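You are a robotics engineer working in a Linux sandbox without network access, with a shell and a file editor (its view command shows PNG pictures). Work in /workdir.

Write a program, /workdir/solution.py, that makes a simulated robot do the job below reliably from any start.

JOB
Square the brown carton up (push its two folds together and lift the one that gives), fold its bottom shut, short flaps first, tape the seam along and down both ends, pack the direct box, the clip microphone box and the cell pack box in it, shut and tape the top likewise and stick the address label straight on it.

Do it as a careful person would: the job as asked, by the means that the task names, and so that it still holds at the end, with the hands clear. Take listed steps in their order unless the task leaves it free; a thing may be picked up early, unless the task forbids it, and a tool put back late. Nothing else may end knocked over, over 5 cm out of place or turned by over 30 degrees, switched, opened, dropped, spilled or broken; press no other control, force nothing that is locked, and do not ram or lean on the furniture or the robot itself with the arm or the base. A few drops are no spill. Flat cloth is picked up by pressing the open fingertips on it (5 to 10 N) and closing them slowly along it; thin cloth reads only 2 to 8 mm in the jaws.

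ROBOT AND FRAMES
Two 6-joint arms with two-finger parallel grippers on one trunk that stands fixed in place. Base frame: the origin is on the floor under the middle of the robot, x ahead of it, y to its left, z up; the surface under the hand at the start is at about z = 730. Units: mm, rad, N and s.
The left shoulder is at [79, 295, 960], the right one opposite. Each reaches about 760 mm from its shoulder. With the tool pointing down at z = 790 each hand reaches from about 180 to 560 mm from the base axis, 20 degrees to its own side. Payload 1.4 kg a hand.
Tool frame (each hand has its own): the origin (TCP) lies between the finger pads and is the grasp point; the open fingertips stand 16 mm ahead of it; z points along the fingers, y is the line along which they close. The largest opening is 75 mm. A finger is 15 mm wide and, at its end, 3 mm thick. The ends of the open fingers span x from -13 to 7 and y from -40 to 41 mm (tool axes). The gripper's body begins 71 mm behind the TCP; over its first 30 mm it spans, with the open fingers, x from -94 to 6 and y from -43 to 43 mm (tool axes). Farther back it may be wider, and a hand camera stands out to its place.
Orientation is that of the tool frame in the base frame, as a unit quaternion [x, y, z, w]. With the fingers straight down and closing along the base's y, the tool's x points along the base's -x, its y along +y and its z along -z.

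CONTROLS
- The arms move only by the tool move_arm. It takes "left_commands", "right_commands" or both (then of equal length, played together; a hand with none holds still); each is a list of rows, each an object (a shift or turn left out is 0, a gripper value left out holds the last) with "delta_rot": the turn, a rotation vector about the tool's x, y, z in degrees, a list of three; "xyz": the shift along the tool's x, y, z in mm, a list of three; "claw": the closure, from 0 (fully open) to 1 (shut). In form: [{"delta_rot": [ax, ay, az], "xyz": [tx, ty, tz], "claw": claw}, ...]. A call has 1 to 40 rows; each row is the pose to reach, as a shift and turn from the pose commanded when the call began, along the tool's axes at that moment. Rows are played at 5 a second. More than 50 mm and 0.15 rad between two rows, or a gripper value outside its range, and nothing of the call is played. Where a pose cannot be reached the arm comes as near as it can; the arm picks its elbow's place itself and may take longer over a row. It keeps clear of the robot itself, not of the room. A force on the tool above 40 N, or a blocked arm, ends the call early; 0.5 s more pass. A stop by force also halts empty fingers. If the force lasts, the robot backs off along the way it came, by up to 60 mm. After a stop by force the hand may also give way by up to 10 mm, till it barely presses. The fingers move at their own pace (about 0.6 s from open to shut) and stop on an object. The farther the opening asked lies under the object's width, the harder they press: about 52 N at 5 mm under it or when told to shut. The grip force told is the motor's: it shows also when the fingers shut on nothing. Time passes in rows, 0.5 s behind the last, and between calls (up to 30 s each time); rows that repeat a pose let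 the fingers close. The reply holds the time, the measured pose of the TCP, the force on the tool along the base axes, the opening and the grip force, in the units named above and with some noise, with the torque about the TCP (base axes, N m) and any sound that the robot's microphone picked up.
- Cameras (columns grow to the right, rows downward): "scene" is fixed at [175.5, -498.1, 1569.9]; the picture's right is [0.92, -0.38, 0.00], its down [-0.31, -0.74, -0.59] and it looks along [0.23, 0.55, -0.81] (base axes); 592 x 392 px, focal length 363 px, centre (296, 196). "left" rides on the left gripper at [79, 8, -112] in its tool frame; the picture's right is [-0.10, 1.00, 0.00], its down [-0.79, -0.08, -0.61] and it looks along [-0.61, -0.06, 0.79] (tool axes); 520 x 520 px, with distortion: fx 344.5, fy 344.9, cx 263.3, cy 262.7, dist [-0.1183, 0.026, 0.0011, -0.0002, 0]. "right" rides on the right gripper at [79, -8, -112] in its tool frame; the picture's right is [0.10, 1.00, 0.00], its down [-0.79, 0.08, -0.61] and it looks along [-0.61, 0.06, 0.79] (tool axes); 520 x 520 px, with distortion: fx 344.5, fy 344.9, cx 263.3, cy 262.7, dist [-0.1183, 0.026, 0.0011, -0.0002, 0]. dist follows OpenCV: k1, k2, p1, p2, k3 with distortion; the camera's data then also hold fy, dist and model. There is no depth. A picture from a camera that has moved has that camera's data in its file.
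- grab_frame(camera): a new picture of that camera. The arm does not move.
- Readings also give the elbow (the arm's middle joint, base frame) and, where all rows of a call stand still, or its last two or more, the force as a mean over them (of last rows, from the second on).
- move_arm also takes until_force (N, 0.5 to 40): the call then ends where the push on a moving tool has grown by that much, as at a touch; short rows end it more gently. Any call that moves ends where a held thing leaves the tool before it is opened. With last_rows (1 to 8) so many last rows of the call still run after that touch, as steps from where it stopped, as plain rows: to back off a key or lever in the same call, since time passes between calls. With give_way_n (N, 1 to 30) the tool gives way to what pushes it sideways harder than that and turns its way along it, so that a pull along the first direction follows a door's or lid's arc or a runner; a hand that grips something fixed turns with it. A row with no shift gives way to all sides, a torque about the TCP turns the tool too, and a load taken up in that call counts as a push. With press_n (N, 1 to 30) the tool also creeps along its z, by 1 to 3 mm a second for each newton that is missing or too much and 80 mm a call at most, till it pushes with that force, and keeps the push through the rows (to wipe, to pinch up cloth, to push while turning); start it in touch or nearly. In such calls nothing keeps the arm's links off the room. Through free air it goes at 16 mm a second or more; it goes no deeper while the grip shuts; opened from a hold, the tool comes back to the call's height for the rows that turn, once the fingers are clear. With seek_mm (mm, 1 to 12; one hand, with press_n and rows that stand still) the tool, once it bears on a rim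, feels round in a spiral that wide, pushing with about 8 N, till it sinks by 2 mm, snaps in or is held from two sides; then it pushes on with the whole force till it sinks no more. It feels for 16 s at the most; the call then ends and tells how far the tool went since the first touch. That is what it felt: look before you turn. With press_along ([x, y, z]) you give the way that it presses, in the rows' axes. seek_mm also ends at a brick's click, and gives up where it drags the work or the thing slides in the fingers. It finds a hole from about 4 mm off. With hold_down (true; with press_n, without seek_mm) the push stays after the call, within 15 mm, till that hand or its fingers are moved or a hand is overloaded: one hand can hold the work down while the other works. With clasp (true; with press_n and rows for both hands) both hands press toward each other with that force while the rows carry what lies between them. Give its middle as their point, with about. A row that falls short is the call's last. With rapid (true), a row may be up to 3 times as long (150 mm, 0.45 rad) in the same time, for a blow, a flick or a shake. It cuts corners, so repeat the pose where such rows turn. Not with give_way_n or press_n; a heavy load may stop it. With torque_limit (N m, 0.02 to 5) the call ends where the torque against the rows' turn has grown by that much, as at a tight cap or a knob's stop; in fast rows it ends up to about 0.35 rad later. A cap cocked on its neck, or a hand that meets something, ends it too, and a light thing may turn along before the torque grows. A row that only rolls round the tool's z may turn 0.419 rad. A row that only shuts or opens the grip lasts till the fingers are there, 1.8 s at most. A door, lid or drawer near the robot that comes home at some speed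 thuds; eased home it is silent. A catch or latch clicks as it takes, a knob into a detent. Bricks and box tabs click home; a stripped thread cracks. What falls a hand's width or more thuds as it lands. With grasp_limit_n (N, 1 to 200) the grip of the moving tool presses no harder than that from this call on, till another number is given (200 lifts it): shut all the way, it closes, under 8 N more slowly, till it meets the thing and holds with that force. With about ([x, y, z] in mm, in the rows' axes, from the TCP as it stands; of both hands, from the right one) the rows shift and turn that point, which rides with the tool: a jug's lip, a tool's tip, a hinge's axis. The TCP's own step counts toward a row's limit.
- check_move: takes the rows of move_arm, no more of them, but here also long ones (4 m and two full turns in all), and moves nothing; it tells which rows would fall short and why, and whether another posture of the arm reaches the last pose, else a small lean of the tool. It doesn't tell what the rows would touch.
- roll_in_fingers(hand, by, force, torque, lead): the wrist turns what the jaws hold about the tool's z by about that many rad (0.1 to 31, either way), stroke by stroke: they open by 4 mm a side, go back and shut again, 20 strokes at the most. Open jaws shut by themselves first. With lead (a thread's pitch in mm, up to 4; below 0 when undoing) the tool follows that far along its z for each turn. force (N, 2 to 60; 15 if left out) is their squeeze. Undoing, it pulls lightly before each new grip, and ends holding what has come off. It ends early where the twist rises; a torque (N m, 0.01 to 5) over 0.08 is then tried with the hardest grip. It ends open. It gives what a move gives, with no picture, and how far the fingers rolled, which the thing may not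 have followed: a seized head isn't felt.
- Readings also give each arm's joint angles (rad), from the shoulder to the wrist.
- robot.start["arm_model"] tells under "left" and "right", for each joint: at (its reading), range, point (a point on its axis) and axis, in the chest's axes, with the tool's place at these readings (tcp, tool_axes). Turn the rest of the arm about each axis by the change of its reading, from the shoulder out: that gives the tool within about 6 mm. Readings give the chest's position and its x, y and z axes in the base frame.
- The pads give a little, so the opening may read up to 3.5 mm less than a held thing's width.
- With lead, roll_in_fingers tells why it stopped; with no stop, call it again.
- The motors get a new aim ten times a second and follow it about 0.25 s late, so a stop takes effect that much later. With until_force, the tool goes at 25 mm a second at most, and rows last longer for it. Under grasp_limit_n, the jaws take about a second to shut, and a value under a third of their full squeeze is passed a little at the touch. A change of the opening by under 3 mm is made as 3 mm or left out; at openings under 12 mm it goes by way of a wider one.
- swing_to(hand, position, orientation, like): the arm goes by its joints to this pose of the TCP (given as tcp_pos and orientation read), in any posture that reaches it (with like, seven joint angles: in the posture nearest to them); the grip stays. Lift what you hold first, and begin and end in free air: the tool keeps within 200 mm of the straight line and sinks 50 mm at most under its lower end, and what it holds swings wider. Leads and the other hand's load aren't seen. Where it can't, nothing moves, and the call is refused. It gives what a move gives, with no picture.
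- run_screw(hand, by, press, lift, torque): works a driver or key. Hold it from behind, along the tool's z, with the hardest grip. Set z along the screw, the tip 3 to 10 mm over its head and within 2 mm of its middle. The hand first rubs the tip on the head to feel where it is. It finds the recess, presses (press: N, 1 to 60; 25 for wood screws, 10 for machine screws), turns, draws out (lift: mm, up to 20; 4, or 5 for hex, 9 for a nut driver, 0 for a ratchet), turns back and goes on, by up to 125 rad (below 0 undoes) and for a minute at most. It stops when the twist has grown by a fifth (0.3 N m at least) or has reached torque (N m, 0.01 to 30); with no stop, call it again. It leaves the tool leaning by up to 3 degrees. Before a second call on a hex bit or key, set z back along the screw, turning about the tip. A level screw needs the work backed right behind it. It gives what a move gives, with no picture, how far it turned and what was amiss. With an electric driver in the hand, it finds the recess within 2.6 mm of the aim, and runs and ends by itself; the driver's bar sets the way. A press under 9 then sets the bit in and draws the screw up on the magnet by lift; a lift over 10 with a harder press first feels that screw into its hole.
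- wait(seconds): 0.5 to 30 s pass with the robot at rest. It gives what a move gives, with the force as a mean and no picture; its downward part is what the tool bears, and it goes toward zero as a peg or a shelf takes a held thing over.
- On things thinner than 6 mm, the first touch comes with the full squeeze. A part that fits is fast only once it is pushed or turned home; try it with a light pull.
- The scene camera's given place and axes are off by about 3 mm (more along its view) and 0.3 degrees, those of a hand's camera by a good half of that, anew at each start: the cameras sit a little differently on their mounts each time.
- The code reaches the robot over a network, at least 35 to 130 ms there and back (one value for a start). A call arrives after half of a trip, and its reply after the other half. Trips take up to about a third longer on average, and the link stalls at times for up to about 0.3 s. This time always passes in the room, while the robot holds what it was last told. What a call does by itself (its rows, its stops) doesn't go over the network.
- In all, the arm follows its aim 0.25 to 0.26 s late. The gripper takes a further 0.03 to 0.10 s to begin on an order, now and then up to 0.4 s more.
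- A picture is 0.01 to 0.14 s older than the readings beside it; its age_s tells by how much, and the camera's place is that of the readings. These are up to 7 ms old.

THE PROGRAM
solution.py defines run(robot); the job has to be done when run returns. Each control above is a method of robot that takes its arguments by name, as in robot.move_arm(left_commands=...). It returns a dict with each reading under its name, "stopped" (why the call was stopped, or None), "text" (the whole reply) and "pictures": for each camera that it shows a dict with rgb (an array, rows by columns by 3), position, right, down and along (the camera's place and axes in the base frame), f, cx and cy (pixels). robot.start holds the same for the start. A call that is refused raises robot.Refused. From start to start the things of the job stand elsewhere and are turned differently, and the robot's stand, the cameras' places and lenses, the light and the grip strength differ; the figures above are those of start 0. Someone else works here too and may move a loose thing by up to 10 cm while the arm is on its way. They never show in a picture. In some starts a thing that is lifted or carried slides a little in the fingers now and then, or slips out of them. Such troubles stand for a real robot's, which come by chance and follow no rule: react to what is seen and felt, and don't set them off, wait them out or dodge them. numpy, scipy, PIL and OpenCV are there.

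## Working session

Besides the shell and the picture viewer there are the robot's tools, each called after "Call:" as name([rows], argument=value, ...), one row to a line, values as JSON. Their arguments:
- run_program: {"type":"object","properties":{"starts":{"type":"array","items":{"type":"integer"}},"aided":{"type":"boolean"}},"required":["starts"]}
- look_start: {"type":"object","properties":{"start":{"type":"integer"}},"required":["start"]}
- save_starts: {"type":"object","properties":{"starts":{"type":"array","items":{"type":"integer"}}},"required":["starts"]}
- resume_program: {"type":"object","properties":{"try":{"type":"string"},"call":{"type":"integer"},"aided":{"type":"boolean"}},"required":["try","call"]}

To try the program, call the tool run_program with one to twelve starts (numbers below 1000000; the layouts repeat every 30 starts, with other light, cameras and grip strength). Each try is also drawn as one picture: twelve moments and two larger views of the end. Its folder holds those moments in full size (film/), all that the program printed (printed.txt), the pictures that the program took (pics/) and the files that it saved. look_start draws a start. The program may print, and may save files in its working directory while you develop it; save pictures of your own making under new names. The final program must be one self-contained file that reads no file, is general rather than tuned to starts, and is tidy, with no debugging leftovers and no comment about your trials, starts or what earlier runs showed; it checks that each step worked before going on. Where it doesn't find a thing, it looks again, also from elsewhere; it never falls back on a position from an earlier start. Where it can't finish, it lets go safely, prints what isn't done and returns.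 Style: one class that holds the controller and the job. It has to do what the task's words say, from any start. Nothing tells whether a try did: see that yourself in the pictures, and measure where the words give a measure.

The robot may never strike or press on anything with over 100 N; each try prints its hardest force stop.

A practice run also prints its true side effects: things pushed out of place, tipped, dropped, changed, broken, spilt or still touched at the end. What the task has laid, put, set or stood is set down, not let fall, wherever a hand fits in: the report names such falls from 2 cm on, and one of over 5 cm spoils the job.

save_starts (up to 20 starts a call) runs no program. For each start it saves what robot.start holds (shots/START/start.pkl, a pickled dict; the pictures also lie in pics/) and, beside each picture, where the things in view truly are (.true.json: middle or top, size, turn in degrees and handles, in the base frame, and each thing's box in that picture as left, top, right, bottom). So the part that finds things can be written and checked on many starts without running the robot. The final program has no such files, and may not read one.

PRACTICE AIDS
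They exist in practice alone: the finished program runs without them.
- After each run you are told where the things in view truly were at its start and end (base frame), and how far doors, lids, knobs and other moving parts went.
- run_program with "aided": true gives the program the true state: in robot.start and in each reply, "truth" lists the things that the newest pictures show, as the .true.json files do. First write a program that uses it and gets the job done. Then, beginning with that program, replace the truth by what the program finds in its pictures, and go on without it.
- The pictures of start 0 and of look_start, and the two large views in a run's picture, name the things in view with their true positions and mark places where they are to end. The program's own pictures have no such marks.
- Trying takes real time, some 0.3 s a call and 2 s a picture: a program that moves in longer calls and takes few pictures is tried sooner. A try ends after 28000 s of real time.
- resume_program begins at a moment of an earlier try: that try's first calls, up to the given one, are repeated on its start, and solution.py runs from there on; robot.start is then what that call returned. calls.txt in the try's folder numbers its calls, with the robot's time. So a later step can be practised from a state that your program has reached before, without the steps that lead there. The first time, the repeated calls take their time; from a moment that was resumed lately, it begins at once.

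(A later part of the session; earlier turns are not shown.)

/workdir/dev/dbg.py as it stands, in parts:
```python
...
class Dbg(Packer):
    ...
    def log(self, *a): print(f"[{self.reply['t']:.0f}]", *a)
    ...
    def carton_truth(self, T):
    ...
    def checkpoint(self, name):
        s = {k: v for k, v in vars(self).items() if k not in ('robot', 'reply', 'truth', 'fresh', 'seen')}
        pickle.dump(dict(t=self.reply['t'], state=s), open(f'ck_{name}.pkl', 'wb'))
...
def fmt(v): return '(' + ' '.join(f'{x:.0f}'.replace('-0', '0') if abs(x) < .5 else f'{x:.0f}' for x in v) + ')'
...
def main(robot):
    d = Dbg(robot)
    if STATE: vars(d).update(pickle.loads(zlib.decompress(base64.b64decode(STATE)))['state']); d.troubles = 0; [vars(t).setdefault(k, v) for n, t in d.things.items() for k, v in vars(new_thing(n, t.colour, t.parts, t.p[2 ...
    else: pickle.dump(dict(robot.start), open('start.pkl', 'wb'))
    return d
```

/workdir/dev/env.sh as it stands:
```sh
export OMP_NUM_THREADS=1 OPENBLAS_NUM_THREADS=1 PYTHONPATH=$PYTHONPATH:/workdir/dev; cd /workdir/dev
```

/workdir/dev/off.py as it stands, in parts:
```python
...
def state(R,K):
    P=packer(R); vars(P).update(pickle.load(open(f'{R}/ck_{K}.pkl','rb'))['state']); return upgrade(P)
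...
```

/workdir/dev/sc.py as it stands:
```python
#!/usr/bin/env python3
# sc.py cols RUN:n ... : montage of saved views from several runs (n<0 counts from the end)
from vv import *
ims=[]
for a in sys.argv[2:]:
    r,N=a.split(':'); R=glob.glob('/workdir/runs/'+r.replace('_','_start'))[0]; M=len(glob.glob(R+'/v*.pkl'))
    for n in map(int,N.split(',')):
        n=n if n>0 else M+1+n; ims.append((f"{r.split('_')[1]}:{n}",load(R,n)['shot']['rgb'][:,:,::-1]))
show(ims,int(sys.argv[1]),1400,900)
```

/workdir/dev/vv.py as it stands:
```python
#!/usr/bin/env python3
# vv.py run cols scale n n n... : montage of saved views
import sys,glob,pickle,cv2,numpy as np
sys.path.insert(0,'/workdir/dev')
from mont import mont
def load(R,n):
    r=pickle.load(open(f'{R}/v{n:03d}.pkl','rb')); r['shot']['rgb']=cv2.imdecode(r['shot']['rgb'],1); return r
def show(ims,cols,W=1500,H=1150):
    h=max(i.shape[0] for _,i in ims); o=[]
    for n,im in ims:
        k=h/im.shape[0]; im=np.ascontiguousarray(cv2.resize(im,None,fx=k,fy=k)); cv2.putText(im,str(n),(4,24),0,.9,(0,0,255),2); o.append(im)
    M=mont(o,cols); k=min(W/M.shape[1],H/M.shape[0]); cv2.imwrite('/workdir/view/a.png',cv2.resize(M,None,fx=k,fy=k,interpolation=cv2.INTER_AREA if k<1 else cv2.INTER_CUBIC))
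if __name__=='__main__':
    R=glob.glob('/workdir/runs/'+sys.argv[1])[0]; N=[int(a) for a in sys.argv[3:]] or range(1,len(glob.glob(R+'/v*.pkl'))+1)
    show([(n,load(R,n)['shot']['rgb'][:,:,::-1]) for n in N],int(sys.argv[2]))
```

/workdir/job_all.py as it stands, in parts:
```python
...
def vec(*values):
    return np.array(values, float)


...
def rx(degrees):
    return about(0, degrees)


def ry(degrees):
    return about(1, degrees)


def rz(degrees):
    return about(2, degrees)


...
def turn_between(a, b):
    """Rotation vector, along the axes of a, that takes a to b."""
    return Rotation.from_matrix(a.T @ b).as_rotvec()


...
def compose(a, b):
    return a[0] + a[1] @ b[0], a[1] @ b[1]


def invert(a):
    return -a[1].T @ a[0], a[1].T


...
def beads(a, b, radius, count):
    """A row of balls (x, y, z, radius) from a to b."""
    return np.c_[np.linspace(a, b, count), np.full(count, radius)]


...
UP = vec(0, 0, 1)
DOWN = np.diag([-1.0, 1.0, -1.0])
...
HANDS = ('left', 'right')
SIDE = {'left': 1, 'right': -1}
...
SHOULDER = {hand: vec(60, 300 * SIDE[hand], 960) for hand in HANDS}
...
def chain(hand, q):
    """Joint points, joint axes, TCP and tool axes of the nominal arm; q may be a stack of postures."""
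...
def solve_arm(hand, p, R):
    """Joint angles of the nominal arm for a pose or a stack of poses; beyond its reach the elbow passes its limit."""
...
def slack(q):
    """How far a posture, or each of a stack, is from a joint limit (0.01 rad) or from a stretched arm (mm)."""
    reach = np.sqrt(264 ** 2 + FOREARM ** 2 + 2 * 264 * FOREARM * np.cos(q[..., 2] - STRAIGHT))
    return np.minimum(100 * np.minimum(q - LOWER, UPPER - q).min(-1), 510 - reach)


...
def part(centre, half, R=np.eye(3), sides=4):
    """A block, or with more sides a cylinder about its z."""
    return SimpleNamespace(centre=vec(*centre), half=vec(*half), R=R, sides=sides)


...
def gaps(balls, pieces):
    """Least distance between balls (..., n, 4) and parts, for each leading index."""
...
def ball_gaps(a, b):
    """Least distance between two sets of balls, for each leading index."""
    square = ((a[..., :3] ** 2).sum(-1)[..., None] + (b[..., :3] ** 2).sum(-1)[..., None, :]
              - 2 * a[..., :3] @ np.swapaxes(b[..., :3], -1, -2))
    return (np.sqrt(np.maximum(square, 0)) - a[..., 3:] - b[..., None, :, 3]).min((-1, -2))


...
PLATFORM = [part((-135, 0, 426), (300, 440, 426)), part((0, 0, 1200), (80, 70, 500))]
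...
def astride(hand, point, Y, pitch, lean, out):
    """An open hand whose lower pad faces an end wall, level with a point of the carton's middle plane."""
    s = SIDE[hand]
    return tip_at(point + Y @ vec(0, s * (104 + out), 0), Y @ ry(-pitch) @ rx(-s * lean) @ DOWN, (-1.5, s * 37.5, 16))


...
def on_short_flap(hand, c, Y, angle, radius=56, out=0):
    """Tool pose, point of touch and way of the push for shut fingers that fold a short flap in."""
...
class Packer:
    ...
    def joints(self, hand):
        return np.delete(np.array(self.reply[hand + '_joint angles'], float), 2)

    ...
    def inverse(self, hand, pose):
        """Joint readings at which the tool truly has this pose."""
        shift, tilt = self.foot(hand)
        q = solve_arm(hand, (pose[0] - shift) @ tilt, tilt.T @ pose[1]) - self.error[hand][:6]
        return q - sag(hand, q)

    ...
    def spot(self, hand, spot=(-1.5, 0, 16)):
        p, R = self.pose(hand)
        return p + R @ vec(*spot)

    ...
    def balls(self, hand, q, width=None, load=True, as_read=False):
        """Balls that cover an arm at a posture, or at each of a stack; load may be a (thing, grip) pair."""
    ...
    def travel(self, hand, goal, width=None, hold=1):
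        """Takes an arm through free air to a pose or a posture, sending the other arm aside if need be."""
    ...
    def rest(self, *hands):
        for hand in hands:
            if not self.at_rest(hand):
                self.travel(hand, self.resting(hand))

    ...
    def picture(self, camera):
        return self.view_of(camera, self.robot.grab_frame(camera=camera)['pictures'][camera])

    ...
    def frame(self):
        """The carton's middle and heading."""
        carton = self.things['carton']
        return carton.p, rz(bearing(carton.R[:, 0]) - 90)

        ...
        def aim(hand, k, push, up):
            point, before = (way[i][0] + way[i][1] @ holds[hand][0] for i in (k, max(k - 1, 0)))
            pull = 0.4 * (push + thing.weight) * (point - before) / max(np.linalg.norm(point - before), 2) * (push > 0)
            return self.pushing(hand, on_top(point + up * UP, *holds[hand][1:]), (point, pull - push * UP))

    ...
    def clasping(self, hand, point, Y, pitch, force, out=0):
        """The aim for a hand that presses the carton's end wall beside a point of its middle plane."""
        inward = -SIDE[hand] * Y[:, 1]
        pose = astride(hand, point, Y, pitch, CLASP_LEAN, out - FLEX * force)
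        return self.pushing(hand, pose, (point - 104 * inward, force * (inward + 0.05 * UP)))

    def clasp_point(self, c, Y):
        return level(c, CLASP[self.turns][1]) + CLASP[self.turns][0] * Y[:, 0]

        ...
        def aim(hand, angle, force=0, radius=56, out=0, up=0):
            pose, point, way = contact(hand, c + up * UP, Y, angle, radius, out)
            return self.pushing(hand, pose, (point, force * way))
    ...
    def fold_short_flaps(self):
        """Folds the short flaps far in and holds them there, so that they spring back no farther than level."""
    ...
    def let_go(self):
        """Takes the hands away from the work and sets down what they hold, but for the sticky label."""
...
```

View /workdir/view/a.png

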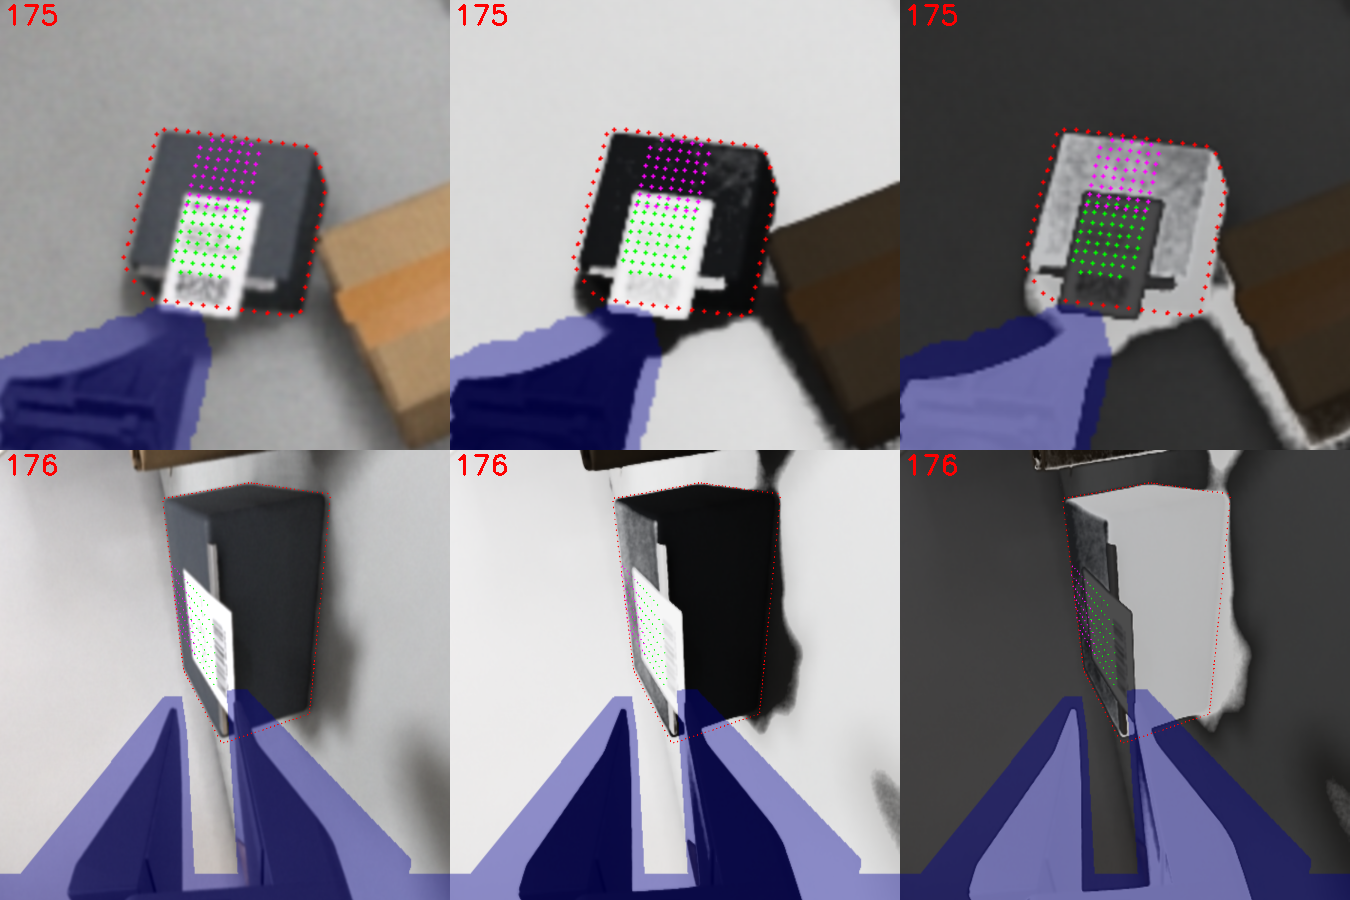

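```bash
cd /workdir; cat src/b_motion.py
```

```text
class Packer:
    """The controller and the job."""

    def __init__(self, robot):
        self.robot = robot
        self.reply = robot.start
        self.random = np.random.default_rng(0)
        self.error = {hand: np.zeros(len(ARM_SPREAD)) for hand in HANDS}
        self.error['scene'] = np.zeros(len(SCENE_SPREAD))
        self.aim = {hand: self.joints(hand) for hand in HANDS}
        self.width = {hand: WIDEST for hand in HANDS}
        self.mounts = {hand: self.mount(hand) for hand in HANDS}
        self.busy = ()
        self.adrift = set()
        self.things = {}
        self.unseen = [part((700, 0, TABLE), (540, 900, 105)), part((900, 0, TABLE), (300, 900, 290))]
        self.sounds = []
        self.table = None
        self.turns = LYING
        self.stations = {}
        self.homes = {}
        self.gun_worth = 20
        self.trim = np.zeros(3)
        self.mislaid = set()
        self.taped = []
        self.packed = []
        self.hold = None
        self.labelled = False

    # ------------------------------------------------------------------------------------ true kinematics

    def joints(self, hand):
        return np.delete(np.array(self.reply[hand + '_joint angles'], float), 2)

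    def foot(self, hand):
        """Pose that takes the nominal arm to where it really stands."""
        error, pivot = self.error[hand], SHOULDER[hand] - 40 * UP
        R = turn(error[6:9])
        return pivot - R @ pivot + error[9:12], R

    def forward(self, hand, q):
        """True joint points, TCP and tool axes at these joint readings."""
        points, _, p, R = chain(hand, q + self.error[hand][:6] + sag(hand, q))
        shift, tilt = self.foot(hand)
        return points @ tilt.T + shift, p @ tilt.T + shift, tilt @ R

    def inverse(self, hand, pose):
        """Joint readings at which the tool truly has this pose."""
        shift, tilt = self.foot(hand)
        q = solve_arm(hand, (pose[0] - shift) @ tilt, tilt.T @ pose[1]) - self.error[hand][:6]
        return q - sag(hand, q)

    def pose(self, hand):
        return self.forward(hand, self.joints(hand))[1:]

    def aimed(self, hand):
        return self.forward(hand, self.aim[hand])[1:]

    def spot(self, hand, spot=(-1.5, 0, 16)):
        p, R = self.pose(hand)
        return p + R @ vec(*spot)

    def pushing(self, hand, pose, *loads):
        """The aim at which the soft arm rests at a pose while it exerts (point, force) loads."""
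        q = self.inverse(hand, pose)
        if slack(q) < -12:
            return pose
        points, axes, p, _ = chain(hand, q)
        torque = sum((axes * np.cross(point + p - pose[0] - points, force)).sum(1) for point, force in loads)
        return self.forward(hand, q + torque / 1000 / STIFFNESS)[1:]

    # ------------------------------------------------------------------------------------------ clearance

    def load(self, hand):
        return next((thing for thing in self.things.values() if thing.holder == hand), None)

    def load_balls(self, thing, grip):
        """Balls that fill a thing which has this pose in the tool frame."""
        inside = copy.copy(thing)
        inside.p, inside.R = grip
        balls = []
        for piece in parts_of(inside, hidden=True):
            radius = max(piece.half.min(), 8)
            points = lattice(piece, max(1.2 * radius, 25), radius)
            balls.append(np.c_[points, np.full(len(points), radius)])
        return np.vstack(balls)

    def balls(self, hand, q, width=None, load=True, as_read=False):
        """Balls that cover an arm at a posture, or at each of a stack; load may be a (thing, grip) pair."""
        points, *_, p, R = chain(hand, q) if as_read else self.forward(hand, q)
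        local = hand_balls(hand, self.width[hand] if width is None else width)
        if load is True:
            load = self.load(hand) and (self.load(hand), self.load(hand).grip)
        if load:
            local = np.vstack([local, self.load_balls(*load)])
        links = [(0, 0, 50), (1, .25, 42), (1, .5, 42), (1, .75, 42), (2, 0, 46), (2, .2, 44), (2, .4, 44),
                 (2, .6, 42), (2, .8, 40), (3, 0, 40), (3, .5, 40)]
        arm = np.stack([points[..., k, :] * (1 - t) + points[..., k + 1, :] * t for k, t, _ in links], -2)
        centres = np.concatenate([arm, p[..., None, :] + local[:, :3] @ np.swapaxes(R, -1, -2)], -2)
        radii = np.r_[[radius for _, _, radius in links], local[:, 3]]
        return np.concatenate([centres, np.broadcast_to(radii[:, None], centres.shape[:-1] + (1,))], -1)

    def obstacles(self, skip=()):
        """The parts of all that stands around, but for the named things."""
        pieces = PLATFORM + self.unseen + ([] if 'table' in skip else [TABLE_TOP])
        for thing in self.things.values():
            if thing.name not in skip and not thing.holder:
                pieces = pieces + parts_of(thing, hidden=True)
        return pieces

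    def clearance(self, hand, q, skip=(), width=None, load=True):
        """Distance of an arm from the room, the things and its own foot."""
        balls = self.balls(hand, q, width, load)
        foot = beads(SHOULDER[hand] - 150 * UP, SHOULDER[hand], 62, 4)
        gap = np.minimum(gaps(balls, self.obstacles(skip)), ball_gaps(balls[..., 9:, :], foot))
        return np.minimum(gap, ball_gaps(balls[..., 11:, :], balls[..., 1:5, :]))

    def apart(self, hand, q, width=None):
        """Distance of an arm from the other one."""
        return ball_gaps(self.balls(hand, q, width), self.balls(OTHER[hand], self.aim[OTHER[hand]]))

    def leeway(self, hand, q, others):
        """How far an arm is from where the robot, which goes by its readings, stops it short of the other one."""
        other = self.balls(OTHER[hand], others, load=None, as_read=True).reshape(-1, 4)
        return ball_gaps(self.balls(hand, q, load=None, as_read=True), other) - 50

    def route(self, hand, goal, width=None, room=22):
        """Postures that lead to a goal through free air and keep a load over the table; None if there are none."""
        ends, load = np.array([self.aim[hand], goal]), self.load(hand)
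        weight = vec(400, 400, 350, 220, 200, 130)

        def margins(q):
            _, p, R = self.forward(hand, q)
            over_table = self.on_table((p + R @ load.grip[0])[:, None]) - 30 if load else np.full(len(q), room)
            return np.c_[self.clearance(hand, q, width=width), self.apart(hand, q, width) - room,
                         self.leeway(hand, q, self.aim[OTHER[hand]]), over_table]

        tight = np.minimum(margins(ends), room) - 2

        def free(q):
            away = np.linalg.norm((q[:, None] - ends) * weight, axis=-1)
            wrist = self.forward(hand, q)[0][:, 4] - SHOULDER[hand]
            ahead = (rz(SIDE[hand] * np.degrees(q[:, 0])) @ wrist[..., None])[:, 0, 0]
            need = np.minimum((tight + away[..., None] * (0.08, 0.08, 0.08, 0)).min(1), room)
            return (margins(q) >= need).all(1) & (ahead > 70)

        def passable(a, b):
            return free(np.linspace(a, b, 3 + int(np.linalg.norm((a - b) * weight) / 14))[1:-1]).all()

        if passable(*ends):
            return [goal]
        _, p, R = self.forward(hand, ends)
        nodes, known = ends, {(0, 1): False}
        for spread in (0.2, 0.4, 0.7):
            lifts = [self.inverse(hand, (p + up * UP - back * R[..., 2], R))
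                     for up, back in self.random.uniform(0, 400 * spread, (12, 2)) * (1, 0.6)]
            line = np.linspace(*ends, 60) + self.random.normal(0, spread, (60, 6)) - vec(0, spread / 2, 0, 0, 0, 0)
            fresh = np.vstack(lifts + [line])
            fresh = fresh[slack(fresh) > 3]
            nodes = np.vstack([nodes, fresh[free(fresh)]]) if len(fresh) else nodes
            cost = np.linalg.norm((nodes[:, None] - nodes) * weight, axis=-1) + 60
            for _ in range(120):
                for (i, j), good in known.items():
                    cost[i, j] = cost[j, i] = cost[i, j] if good else np.inf
                before = dijkstra(cost, indices=0, return_predecessors=True)[1]
                if before[1] < 0:
                    break
                way = [1]
                while way[0]:
                    way.insert(0, before[way[0]])
                for edge in map(tuple, np.sort(np.c_[way[:-1], way[1:]])):
                    if edge not in known:
                        known[edge] = passable(*nodes[list(edge)])
                    if not known[edge]:
                        break
                else:
                    return list(nodes[way[1:]])
        return None

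    # --------------------------------------------------------------------------------------------- moving

    def call(self, control, **arguments):
        self.reply = getattr(self.robot, control)(**arguments)
        self.sounds.append(str(self.reply.get('heard') or ''))
        for thing in self.things.values():
            if thing.holder:
                thing.p, thing.R = compose(self.pose(thing.holder), thing.grip)
        return self.reply

    def anchor(self, hand):
        """Makes the arm's aim known again, by aiming it at where it is."""
        self.aim[hand] = np.clip(self.joints(hand), LOWER, UPPER)
        self.adrift.discard(hand)
        _, _, p, R = chain(hand, self.aim[hand])
        try:
            self.call('swing_to', hand=hand, position=p.tolist(),
                      orientation=Rotation.from_matrix(R).as_quat().tolist(), like=self.reply[hand + '_joint angles'])
        except self.robot.Refused:
            self.aim[hand] = self.joints(hand)

    def play(self, postures, width=None, hold=0, **options):
        """Plays equally long lists of postures; a width is one opening or one for each posture."""
        count = len(next(iter(postures.values())))
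        width = {hand: np.broadcast_to(opening, count) for hand, opening in (width or {}).items()}
        rows, last = [], dict(self.aim)
        for k in list(range(count)) + [count - 1] * hold:
            pieces = 1
            while True:
                cut = {hand: np.linspace(last[hand], postures[hand][k], pieces + 1) for hand in postures}
                poses = [list(zip(*chain(hand, cut[hand])[2:])) for hand in cut]
                if all(steps_between(a, b, 45, 0.14) == 1 for line in poses for a, b in zip(line, line[1:])):
                    break
                pieces += 1
            rows += [(k, {hand: cut[hand][i + 1] for hand in cut}) for i in range(pieces)]
            last = rows[-1][1]
        for first in range(0, len(rows), 40):
            batch, commands = rows[first:first + 40], {}
            for hand in postures:
                origin = invert(chain(hand, self.aim[hand])[2:])
                commands[hand + '_commands'] = []
                for k, posture in batch:
                    p, R = compose(origin, chain(hand, posture[hand])[2:])
                    row = {'xyz': p.tolist(), 'delta_rot': np.degrees(turn_between(np.eye(3), R)).tolist()}
                    if hand in width:
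                        self.width[hand] = float(np.clip(width[hand][k], 0, WIDEST))
                        row['claw'] = 1 - self.width[hand] / WIDEST
                    commands[hand + '_commands'].append(row)
            stopped = self.call('move_arm', **commands, **options)['stopped']
            self.aim.update(batch[-1][1])
            self.adrift.update(hand for hand in HANDS for key in self.reply if f'{hand} hand out of reach' in key)
            if stopped:
                for hand in HANDS:
                    self.anchor(hand)
                raise RuntimeError(f'a move was stopped: {stopped}')

    def posture(self, hand, pose):
        """Joint readings for a pose; at the limits of the arm the tool leans a little about its fingertips."""
        q = self.inverse(hand, pose)
        if slack(q) < 0:
            R = np.array([lean for lean, _ in LEANS]) @ pose[1]
            q = self.inverse(hand, (pose[0] + 16 * (pose[1][:, 2] - R[..., 2]), R))
            worth = np.minimum(slack(q), 0) + 0.001 * slack(q) - 0.3 * vec(*[angle for _, angle in LEANS])
            q = q[worth.argmax()]
        if slack(q) < -6:
            raise RuntimeError(f'the {hand} hand cannot reach {pose[0].round()}')
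        return np.clip(q, LOWER, UPPER)

    def move(self, paths, step=25, width=None, **options):
        """Moves one hand or both along straight lines to a pose, or through equally long lists of poses."""
        paths = {hand: [self.aimed(hand)] + (path if isinstance(path, list) else [path])
                 for hand, path in paths.items()}
        postures, counts = {hand: [] for hand in paths}, []
        for leg in range(len(next(iter(paths.values()))) - 1):
            counts.append(max(steps_between(path[leg], path[leg + 1], step, 0.11) for path in paths.values()))
            for hand, path in paths.items():
                postures[hand] += [self.posture(hand, blend(path[leg], path[leg + 1], (k + 1) / counts[-1]))
                                   for k in range(counts[-1])]
        width = {hand: np.repeat(np.broadcast_to(opening, len(counts)), counts)
                 for hand, opening in (width or {}).items()}
        self.play(postures, width, **options)
        for hand in self.adrift.intersection(paths):
            if np.linalg.norm(self.pose(hand)[0] - self.aimed(hand)[0]) > 35:
                raise RuntimeError(f'the {hand} hand has not come to its aim')

    def move_both(self, pose_of, *stages, **options):
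        """Moves both hands through the poses that a function gives for a hand and each stage's arguments."""
        self.move({hand: [pose_of(hand, *stage) for stage in stages] for hand in HANDS}, **options)

    def grip(self, hand, width, **options):
        self.play({hand: [self.aim[hand]] * 3}, {hand: width}, **options)

    def travel(self, hand, goal, width=None, hold=1):
        """Takes an arm through free air to a pose or a posture, sending the other arm aside if need be."""
        goal = self.posture(hand, goal) if isinstance(goal, tuple) else goal
        other, widest = OTHER[hand], max(self.width[hand], width or 0)
        if hand in self.adrift:
            self.anchor(hand)
        for room in (22, 22, 22, 8):
            clear = self.clearance(hand, goal, width=widest) > -8 and self.apart(hand, goal, widest) > 0
            way = self.route(hand, goal, widest, room) if clear or room < 22 else None
            if way and self.follow(hand, way, width, hold):
                return
            if way:
                self.back_off(hand)
            if other not in self.busy and not self.at_rest(other):
                self.follow(other, self.route(other, self.resting(other)) or [self.aim[other]])
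        raise RuntimeError(f'the {hand} arm finds no free way')

    def gather(self, poses, width):
        """Takes one hand or both through free air to their poses."""
        for k, (hand, pose) in enumerate(poses.items()):
            with self.keeping(*list(poses)[:k]):
                self.travel(hand, pose, width.get(hand), hold=2)

    def follow(self, hand, way, width=None, hold=1):
        """Leads an arm through some postures; tells whether it has arrived."""
        postures = [q for q in way for _ in range(2)][:-1]
        self.play({hand: postures}, None if width is None else {hand: width}, hold)
        arrived = np.abs(self.joints(hand) - self.aim[hand]).max() < (0.2 if self.load(hand) else 0.07)
        if not arrived or hand in self.adrift:
            self.anchor(hand)
            if arrived:
                self.play({hand: way[-1:]}, hold=hold)
        return arrived

    def resting(self, hand):
        s = SIDE[hand]
        return self.inverse(hand, (vec(75, 560 * s, 1040), rz(87 * s) @ ry(-25) @ DOWN))

    def at_rest(self, hand):
        return np.abs(self.aim[hand] - self.resting(hand)).max() < 0.01

    def rest(self, *hands):
        for hand in hands:
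            if not self.at_rest(hand):
                self.travel(hand, self.resting(hand))

    @contextmanager
    def keeping(self, *hands):
        """Within this, these hands are not sent out of the other one's way."""
        before, self.busy = self.busy, self.busy + hands
        try:
            yield
        finally:
            self.busy = before

    def back_off(self, hand):
        """Takes a hand straight away from what it is close to, by the way that gains the most room."""
        (p, R), q, plans = self.pose(hand), self.joints(hand), []
        if self.clearance(hand, q) > 12 and self.apart(hand, q) > 75:
            return
        for back, up, aside, ahead, pitch in itertools.product((0, 1), (0, 1, 2), (0, 1), (0, 1), (0, 15)):
            way = -back * R[:, 2] + vec(ahead, aside * SIDE[hand], up)
            if way.any():
                poses = [(p + 70 * share * unit(way), ry(-pitch * share) @ R) for share in (0.2, 0.5, 1)]
                apart = self.apart(hand, np.array([self.inverse(hand, pose) for pose in poses]))
                room = np.minimum(self.ease(hand, poses, None, load=True), 15) + 0.5 * np.minimum(apart, 110)
                plans.append((room.sum() + back - ahead, poses[-1]))
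        self.play({hand: [self.posture(hand, blend((p, R), max(plans, key=lambda plan: plan[0])[1], share))
                          for share in np.linspace(0, 1, 7)[1:]]}, hold=1)

    def settle(self, hand, pose, within=1.5):
        """Leans the aim against sag and friction till the tool is at a pose; gives the shift that took."""
        for _ in range(3):
            miss = pose[0] + 16 * pose[1][:, 2] - self.spot(hand, (0, 0, 16))
            if np.linalg.norm(miss) < within:
                break
            self.move({hand: shifted(self.aimed(hand), np.clip(0.8 * miss, -8, 8))}, hold=1)
        return self.aimed(hand)[0] - pose[0]

    def feel(self, hand, direction, spot, limit):
        """Creeps along a direction till a spot of the tool stops following; gives that spot's place."""
        places = [self.spot(hand, spot)]
        for _ in range(int(limit / 2)):
            self.move({hand: shifted(self.aimed(hand), 2 * direction)}, hold=1)
            places.append(self.spot(hand, spot))
            if len(places) > 3 and (places[-1] - places[-3]) @ direction < 1.6:
                return places[-2]
        raise RuntimeError(f'the {hand} hand feels nothing where it should')

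    def dwell(self, seconds):
        self.call('wait', seconds=seconds)

    def heard(self, sound, since):
        return any(sound in heard for heard in self.sounds[since:])
```

```bash
. /workdir/dev/env.sh; grep -l "meet the robot's body" ../runs/0[78]*/log.txt | head -20; cat > /tmp/a.py <<'EOF'
from off import *
R='/workdir/runs/089_start42'
P=state(R,5); print(P.error['right'][6:12]*[57,57,57,1,1,1], P.error['right'][:6]*57)
def info(tag,h,pose,w=75):
    q=P.inverse(h,pose); out=[]
    for rd in (False,True):
        B=P.balls(h,q,w,None,as_read=rd)
        for pc in PLATFORM:
            g=np.array([gaps(b[None],[pc]) for b in B]); k=g.argmin(); out.append(f'{g.min():.0f}@{k}{B[k].round()}')
    print(tag,'slack',slack(q).round(),q.round(2),*out)
for c,y in (((427,-100),3),((375,45),0),((383,42),-3),((410,45),0),((399,21),6)):
    c=vec(*c,783); Y=rz(y)
    for out,up in((22,80),(16,0),(3,0)):
        info(f'{c} {y} {out} {up}','right',astride('right',P.clasp_point(c,Y)+Y@vec(-.3*out,0,up),Y,52,44,out))
    info('clasp','right',P.clasping('right',P.clasp_point(c,Y),Y,52,8))
EOF
python3 /tmp/a.py; sed -n 70,80p ../runs/089_start42/log.txt | cut -c1-330
```

```text
../runs/070_start35/log.txt
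../runs/077_start32/log.txt
../runs/082_start62/log.txt
../runs/089_start42/log.txt
[-0.1 -0.3  0.   7.5 -2.2 -0.3] [ 0.2  0.1 -0.5  1.9  0.3  2.8]
[ 427. -100.  783.] 3 22 80 slack 40.0 [-0.1 -0.2  2.6 -0.1  0.7 -0.2] 58@0[  67. -302.  960.   50.] 182@0[  67. -302.  960.   50.] 58@0[  60. -300.  960.   50.] 180@0[  60. -300.  960.   50.]
[ 427. -100.  783.] 3 16 0 slack 27.0 [-0.1  0.2  2.8 -0.7  0.7 -0.2] 58@0[  67. -302.  960.   50.] 182@0[  67. -302.  960.   50.] 58@0[  60. -300.  960.   50.] 180@0[  60. -300.  960.   50.]
[ 427. -100.  783.] 3 3 0 slack 27.0 [-0.1  0.2  2.8 -0.8  0.7 -0.1] 58@0[  67. -302.  960.   50.] 182@0[  67. -302.  960.   50.] 58@0[  60. -300.  960.   50.] 180@0[  60. -300.  960.   50.]
clasp slack 27.0 [-0.   0.2  2.8 -0.8  0.6 -0.1] 58@0[  67. -302.  960.   50.] 182@0[  67. -302.  960.   50.] 58@0[  60. -300.  960.   50.] 180@0[  60. -300.  960.   50.]
[375.  45. 783.] 0 22 80 slack 22.0 [ 0.7 -0.3  2.8 -0.6  1.4  0.3] 18@22[ 186. -149.  886.   22.] 110@22[ 186. -149.  886.   22.] 19@22[ 187. -147.  887.   22.] 110@22[ 187. -147.  887.   22.]
[375.  45. 783.] 0 16 0 slack 13.0 [ 0.7  0.3  2.9 -1.2  1.4  0.4] 1@22[ 188. -143.  806.   22.] 108@22[ 188. -143.  806.   22.] 0@22[ 187. -142.  807.   22.] 107@22[ 187. -142.  807.   22.]
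[375.  45. 783.] 0 3 0 slack 17.0 [ 0.7  0.3  2.9 -1.2  1.4  0.4] 5@22[ 192. -130.  806.   22.] 105@22[ 192. -130.  806.   22.] 4@22[ 191. -129.  807.   22.] 104@22[ 191. -129.  807.   22.]
clasp slack 20.0 [ 0.7  0.3  2.9 -1.2  1.3  0.4] 8@22[ 195. -112.  814.   22.] 100@22[ 195. -112.  814.   22.] 7@22[ 194. -110.  816.   22.] 99@22[ 194. -110.  816.   22.]
[383.  42. 783.] -3 22 80 slack 22.0 [ 0.7 -0.3  2.8 -0.6  1.4  0.4] 17@22[ 184. -142.  886.   22.] 104@22[ 184. -142.  886.   22.] 18@22[ 185. -140.  887.   22.] 104@22[ 185. -140.  887.   22.]
[383.  42. 783.] -3 16 0 slack 13.0 [ 0.7  0.3  2.9 -1.2  1.4  0.4] -1@22[ 186. -136.  806.   22.] 103@22[ 186. -136.  806.   22.] -2@22[ 185. -135.  807.   22.] 102@22[ 185. -135.  807.   22.]
[383.  42. 783.] -3 3 0 slack 18.0 [ 0.7  0.3  2.9 -1.2  1.5  0.4] 4@22[ 191. -123.  806.   22.] 101@22[ 191. -123.  806.   22.] 3@22[ 190. -122.  807.   22.] 100@22[ 190. -122.  807.   22.]
clasp slack 20.0 [ 0.8  0.3  2.9 -1.3  1.4  0.4] 8@22[ 195. -104.  815.   22.] 98@22[ 195. -104.  815.   22.] 7@22[ 194. -103.  817.   22.] 97@22[ 194. -103.  817.   22.]
[410.  45. 783.] 0 22 80 slack 32.0 [ 0.6 -0.1  2.7 -0.6  1.3  0.3] 44@22[ 221. -149.  886.   22.] 140@22[ 221. -149.  886.   22.] 45@22[ 222. -148.  887.   22.] 140@22[ 222. -148.  887.   22.]
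[410.  45. 783.] 0 16 0 slack 24.0 [ 0.6  0.3  2.8 -1.1  1.3  0.3] 36@22[ 223. -143.  806.   22.] 138@22[ 223. -143.  806.   22.] 36@22[ 223. -142.  807.   22.] 138@22[ 223. -142.  807.   22.]
[410.  45. 783.] 0 3 0 slack 29.0 [ 0.6  0.3  2.8 -1.1  1.3  0.3] 40@22[ 227. -130.  806.   22.] 136@22[ 227. -130.  806.   22.] 40@22[ 227. -129.  807.   22.] 133@6[ 173. -221. 1111.   44.]
clasp slack 31.0 [ 0.6  0.4  2.7 -1.2  1.2  0.4] 42@22[ 229. -113.  814.   22.] 133@22[ 229. -113.  814.   22.] 43@22[ 230. -112.  815.   22.] 130@6[ 173. -217. 1111.   44.]
[399.  21. 783.] 6 22 80 slack 32.0 [ 0.4 -0.2  2.7 -0.5  1.   0.1] 52@22[ 231. -191.  886.   22.] 169@7[ 147. -270. 1117.   42.] 54@22[ 233. -191.  886.   22.] 165@7[ 140. -268. 1117.   42.]
[399.  21. 783.] 6 16 0 slack 23.0 [ 0.4  0.3  2.8 -1.1  1.   0.2] 46@22[ 233. -185.  806.   22.] 162@4[ 158. -263. 1212.   46.] 46@22[ 233. -185.  806.   22.] 158@4[ 150. -262. 1212.   46.]
[399.  21. 783.] 6 3 0 slack 26.0 [ 0.5  0.3  2.8 -1.1  1.1  0.2] 48@22[ 235. -172.  806.   22.] 157@4[ 160. -256. 1210.   46.] 49@22[ 236. -172.  806.   22.] 153@4[ 152. -255. 1211.   46.]
clasp slack 27.0 [ 0.5  0.3  2.8 -1.1  1.   0.2] 48@22[ 235. -158.  811.   22.] 153@4[ 160. -253. 1210.   46.] 49@22[ 236. -157.  812.   22.] 150@4[ 152. -252. 1210.   46.]
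[657]  see carton s106 ok m0.98 d1.3 (427 -100 785) y3 s88
[657] slide (375 45 730)
[669]  see carton s107,l108,r109 ok m0.64 d0.9 (427 -100 784) y5 s90 e(-5 0 2)(0 0 1) a87 b90/90/90/90 t-0/0/-1/1
[680] EXTRA {'right hand out of reach, approached as far as the arm can': "row 4 (row 4: the arm would meet the robot's body; short by 12.0 mm and 0.0 rad)"} ['bring', 'f', 'slide', 'move_both', 'move']
[680]  see carton s110,l111,r112 ok m0.80 d0.8 (383 42 783) y-4 s86 e(-2 -1 1)(0 0 -1) a87 b90/90/?/90 t-0/0/-1/1
[680] slide (375 45 730)
[686] EXTRA {'right hand out of reach, approached as far as the arm can': "row 1 (row 1: the arm would meet the robot's body; short by 19.0 mm and 0.0 rad)"} ['clasp', 'approach', 'gather', 'travel', 'follow']
[689] EXTRA {'right hand out of reach, approached as far as the arm can': "row 1 (row 1: the arm would meet the robot's body; short by 25.0 mm and 0.07 rad)"} ['clasp', 'approach', 'gather', 'travel', 'follow']
[692]  see carton s113,l114,r115 ok m0.87 d0.9 (383 42 783) y-3 s86 e(-3 -1 1)(0 0 0) a87 b90/90/?/90 t-0/0/-1/1
[694] EXTRA {'right hand out of reach, approached as far as the arm can': "row 1 (row 1: the arm would meet the robot's body; short by 6.0 mm and 0.0 rad)"} ['f', 'slide', 'clasp', 'move_both', 'move']
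[694] TROUBLE the right hand has not come to its aim ['pack', 'bring', 'f', 'slide', 'clasp', 'move_both', 'move']
```

```bash
. /workdir/dev/env.sh; cat b.py; grep -h "meet the robot's body" ../runs/070_start35/log.txt ../runs/077_start32/log.txt ../runs/082_start62/log.txt | cut -c1-260; grep -n "check_move" *.py | head; sed -n 135,165p ../runs/089_start42/log.txt | cut -c1-200
```

```text
#!/usr/bin/env python3
# b.py final | b.py tN [run stage] : builds solution.py
import sys,glob,base64,zlib,pickle
s=''.join(open(f).read() for f in sorted(glob.glob('/workdir/src/*.py')))
if sys.argv[1]!='final':
    s+=open('/workdir/dev/dbg.py').read()
    st='None'
    if len(sys.argv)>2:
        R=glob.glob('/workdir/runs/'+(sys.argv[2] if '_' in sys.argv[2] else f'{int(sys.argv[2]):03d}_*'))[0]; b=open(f'{R}/ck_{sys.argv[3]}.pkl','rb').read(); t=pickle.loads(b)['t']
        n=[int(l.split()[0]) for l in open(R+'/calls.txt') if l.split()[0].isdigit() and abs(float(l.split()[1])-t)<.06 and 'grab' not in l]
        print(R.split('/')[-1],'call',n); st=repr(base64.b64encode(zlib.compress(b)))
    s+=f'\nSTATE={st}\n'+open(f'/workdir/dev/{sys.argv[1]}.py').read()
open('/workdir/solution.py','w').write(s)
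[224] EXTRA {'right hand out of reach, approached as far as the arm can': "row 8 (row 8: the arm would meet the robot's body; short by 21.0 mm and 0.0 rad)"} ['square', 'move_flat_carton', 'approach', 'travel', 'follow']
[248] EXTRA {'right hand out of reach, approached as far as the arm can': "row 11 (row 11: the arm would meet the robot's body; short by 9.0 mm and 0.035 rad)"} ['attempt', 'run', 'square', 'move_flat_carton', 'move']
[375] EXTRA {'right hand out of reach, approached as far as the arm can': "row 1 (row 1: the arm would meet the robot's body; short by 3.0 mm and 0.0 rad)"} ['attempt', 'run', 'square', 'move_flat_carton', 'move']
[637] EXTRA {'left hand out of reach, approached as far as the arm can': "row 9 (row 9: the arm would meet the robot's body; short by 25.0 mm and 0.07 rad)"} ['f', 'tip_by_clasp', 'clasp', 'move_both', 'move']
[638] EXTRA {'left hand out of reach, approached as far as the arm can': "row 2 (row 2: the arm would meet the robot's body; short by 9.0 mm and 0.0 rad)"} ['f', 'tip_by_clasp', 'clasp', 'move_both', 'move']
e1.py:23:    print(robot.check_move(left_commands=[{'xyz':[-300,0,0]}]))
t3.py:15:            try: r = robot.check_move(**{hand + '_commands': rows})
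[917] recover
[931]  see carton s167 ok m0.98 d1.0 (379 42 783) y-3 s88
[931]  see carton s168 ok m0.98 d1.0 (379 42 783) y-3 s87
[931] fold_short_flaps
[943]  see carton s169,l170,r171 ok m0.65 d0.5 (377 42 783) y-2 s87 e(-5 0 1)(0 0 1) a87 b90/90/90/90 t68/68/-1/0
[970]  lag 25.5
[974] TROUBLE a short flap does not go in ['shut', 'f', 'fold_short_flaps']
Trying to shut and tape the top: a short flap does not go in.
[974] recover
[987]  see carton s173 ok m0.98 d1.0 (379 42 783) y-3 s87
[987]  see carton s174 ok m0.98 d1.0 (379 42 783) y-3 s87
[987] fold_short_flaps
[998]  see carton s175,l176,r177 ok m0.65 d0.5 (378 42 783) y-2 s87 e(-4 0 1)(0 0 1) a87 b?/?/90/? t68/81/-1/0
[1026]  lag 24.5
[1029] TROUBLE a short flap does not go in ['shut', 'f', 'fold_short_flaps']
Trying to shut and tape the top: a short flap does not go in.
[1029] recover
[1042]  see carton s179 ok m0.98 d1.0 (379 42 783) y-3 s87
[1042]  see carton s180 ok m0.98 d1.0 (379 42 783) y-3 s87
[1042] fold_short_flaps
[1054]  see carton s181,l182,r183 ok m0.65 d0.5 (377 42 783) y-2 s87 e(-6 0 1)(0 0 1) a87 b?/?/90/? t69/69/-1/0
[1081]  lag 23.5
[1084] TROUBLE a short flap does not go in ['shut', 'f', 'fold_short_flaps']
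Trying to shut and tape the top: a short flap does not go in.
[1084] recover
[1097]  see carton s185 ok m0.98 d1.0 (379 42 783) y-3 s87
[1097]  see carton s186 ok m0.98 d1.0 (379 42 783) y-3 s87
[1097] fold_short_flaps
[1109]  see carton s187,l188,r189 ok m0.68 d0.5 (378 42 783) y-2 s87 e(-5 0 1)(0 0 1) a87 b?/?/90/? t69/91/-1/0
[1136]  lag -3.2
[1140]  see carton s190,l191,r192 ok m0.63 d0.7 (379 42 783) y-2 s87 e(-4 0 1)(0 0 1) a87 b?/?/90/? t81/92/-1/-1
```

```bash
. /workdir/dev/env.sh; cat > t6.py <<'EOF'
def run(robot):
    d = main(robot)
    old = d.dwell
    def dwell(s):
        for h in HANDS:
            pose, point, way = on_short_flap(h, *d.frame(), 145)
            d.log(h, 'tip', fmt(d.spot(h, (6, 0, 16))), 'want', fmt(point), 'F', fmt(d.reply[h + '_contact_force']), 'dq', fmt(np.degrees(d.aim[h] - d.joints(h))), 'q', d.aim[h].round(2).tolist(), 'slack', round(float(slack(d.aim[h]))))
        for c in ('scene', 'left', 'right'): d.picture(c)
        d.log(d.npic, d.carton_truth(d.seen), d.reply['text'][-300:])
        old(1)
    d.dwell = dwell
    try: d.fold_short_flaps()
    except RuntimeError as e: d.log(e)
    d.let_go()
    out = []; rng = np.random.default_rng(1)
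    for hand in HANDS:
        s = SIDE[hand]
        d.travel(hand, (vec(380, 250 * s, 1020), ry(-10) @ DOWN))
        origin = invert(chain(hand, d.aim[hand])[2:]); n = 0
        while n < 350:
            R = rz(rng.uniform(-60, 60)) @ ry(-rng.uniform(-20, 85)) @ rx(rng.uniform(-50, 50)) @ rz(rng.uniform(-90, 90)) @ DOWN
            p = rng.uniform((150, -150, 740), (400, 520, 1000)) * (1, s, 1); q = solve_arm(hand, p, R)
            if slack(q) < 3: continue
            B = d.balls(hand, q, 75, None, as_read=True)[4:]
            g = gaps(B, [part((-135, 0, 480), (300, 440, 480))])
            if not -45 < g < 45 or ball_gaps(B[5:], beads(SHOULDER[hand] - 150 * UP, SHOULDER[hand], 62, 4)) < 25: continue
            rows = []
            for k in np.linspace(0, 1, 4)[1:]:
                a, A = compose(origin, chain(hand, d.aim[hand] + k * (q - d.aim[hand]))[2:])
                rows.append({'xyz': a.tolist(), 'delta_rot': np.degrees(turn_between(np.eye(3), A)).tolist()})
            try: r = robot.check_move(**{hand + '_commands': rows[-1:]})
            except robot.Refused as e: d.log(e); n += 1; continue
            out.append((hand, q, r['text'])); n += 1
        d.rest(hand)
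    pickle.dump(out, open('probe.pkl', 'wb'))
EOF
cd ..; python3 dev/b.py t6 089_start42 6
```

```text
089_start42 call [489]
```

Call:
resume_program(try="089_start42", call=489, aided=true)

```text
start 42: the program crashed; ended at 876 s after 0 calls; force stops 0; side effects: none; picture: runs/090_start42/film.png
truly, at the start (base frame, mm): direct box middle [403.0, 186.0, 748.0], turned 135.0 degrees; brown carton inside top [286.0, -177.0, 803.0], turned -83.0 degrees; clip microphone box middle [284.0, 18.0, 746.0], turned 63.0 degrees; cell pack box middle [593.0, -21.0, 745.0], turned 50.0 degrees; address label middle [514.0, 127.0, 805.0], turned -106.0 degrees; brown carton back wall middle [348.0, -311.0, 741.0], turned to 178.0 degrees (shut 90.0, open 0.0); brown carton back bottom flap middle [262.0, -321.0, 741.0], turned to 0.0 degrees (shut 90.0, open 0.0); brown carton left wall middle [327.0, -142.0, 738.0], turned to 2.0 degrees (shut 90.0, open 0.0); brown carton front bottom flap middle [245.0, -182.0, 732.0], turned to 0.0 degrees (shut 90.0, open 0.0); brown carton left bottom flap middle [245.0, -152.0, 738.0], turned to 0.0 degrees (shut 90.0, open 0.0); brown carton back top flap middle [434.0, -300.0, 741.0], turned to 0.0 degrees (shut 90.0, open 0.0); brown carton front top flap middle [416.0, -161.0, 732.0], turned to 0.0 degrees (shut 90.0, open 0.0); brown carton left top flap middle [409.0, -132.0, 738.0], turned to 0.0 degrees (shut 90.0, open 0.0); blue tape gun middle [403.0, -539.0, 759.0], turned -4.0 degrees
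truly, at the end (base frame, mm): brown carton middle [455.0, 42.0, 782.0], turned -93.0 degrees; direct box middle [340.0, 39.0, 755.0], turned 89.0 degrees; brown carton inside top [383.0, 46.0, 738.0], turned -93.0 degrees; clip microphone box middle [400.0, 3.0, 753.0], turned 88.0 degrees; cell pack box middle [405.0, 100.0, 752.0], turned 87.0 degrees; address label middle [511.0, 167.0, 805.0], turned -126.0 degrees; brown carton back top flap middle [312.0, 43.0, 869.0], turned to 1.2 degrees (shut 90.0, open 0.0); brown carton front top flap middle [455.0, 42.0, 869.0], turned to -0.6 degrees (shut 90.0, open 0.0); brown carton left top flap middle [388.0, 165.0, 858.0], turned to -35.8 degrees (shut 90.0, open 0.0); brown carton right top flap middle [378.0, -81.0, 858.0], turned to -36.8 degrees (shut 90.0, open 0.0); brown carton back wall middle [311.0, 43.0, 782.0], turned to 92.7 degrees (shut 90.0, open 0.0); brown carton left wall middle [388.0, 144.0, 782.0], turned to 87.3 degrees (shut 90.0, open 0.0); brown carton right wall middle [378.0, -59.0, 782.0], turned to 87.3 degrees (shut 90.0, open 0.0); brown carton left bottom flap middle [388.0, 108.0, 736.0], turned to 89.8 degrees (shut 90.0, open 0.0); brown carton back bottom flap middle [347.0, 41.0, 732.0], turned to 90.2 degrees (shut 90.0, open 0.0); brown carton front bottom flap middle [419.0, 44.0, 732.0], turned to 90.2 degrees (shut 90.0, open 0.0)
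truly, parts that move: brown carton back wall turns from 90 (shut) to 0 (open) degrees: 178 at the start, 45 to 178 on the way, 92.7 at the end; brown carton back bottom flap turns from 90 (shut) to 0 (open) degrees: 0 at the start, -1.4 to 90.3 on the way, 90.2 at the end; brown carton left wall turns from 90 (shut) to 0 (open) degrees: 2 at the start, 2 to 135 on the way, 87.3 at the end; brown carton front bottom flap turns from 90 (shut) to 0 (open) degrees: 0 at the start, 0 to 90.3 on the way, 90.2 at the end; brown carton left bottom flap turns from 90 (shut) to 0 (open) degrees: 0 at the start, 0 to 148.9 on the way, 89.8 at the end; brown carton back top flap turns from 90 (shut) to 0 (open) degrees: 0 at the start, -0.1 to 4 on the way, 1.2 at the end; brown carton front top flap turns from 90 (shut) to 0 (open) degrees: 0 at the start, -1.4 to 1.1 on the way, -0.6 at the end; brown carton left top flap turns from 90 (shut) to 0 (open) degrees: 0 at the start, -72.2 to 0 on the way, -35.8 at the end
Traceback (most recent call last):
  File "solution.py", line 2703, in run
    try: d.fold_short_flaps()
         ~~~~~~~~~~~~~~~~~~^^
  File "solution.py", line 2680, in f
    if name in 'tape tip_by_flap tip_by_clasp pack_box fold_short_flaps fold_long_flaps'.split(): self.checkpoint(f"t{self.reply['t']:.0f}")
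                                                                                                  ~~~~~~~~~~~~~~~^^^^^^^^^^^^^^^^^^^^^^^^^^^
  File "solution.py", line 2658, in checkpoint
    pickle.dump(dict(t=self.reply['t'], state=s), open(f'ck_{name}.pkl', 'wb'))
    ~~~~~~~~~~~^^^^^^^^^^^^^^^^^^^^^^^^^^^^^^^^^^^^^^^^^^^^^^^^^^^^^^^^^^^^^^^^
AttributeError: Can't get local object 'run.<locals>.dwell'
```

```bash
. /workdir/dev/env.sh; sed -i "s/if k not in ('robot', 'reply', 'truth', 'fresh', 'seen')}/if k not in ('robot', 'reply', 'truth', 'fresh', 'seen') and not callable(v)}/" dbg.py; cd ..; python3 dev/b.py t6 089_start42 6; cd dev; python3 sc.py 4 089_42:104,107,110,113,117,126,133,137
```

```text
089_start42 call [489]
```

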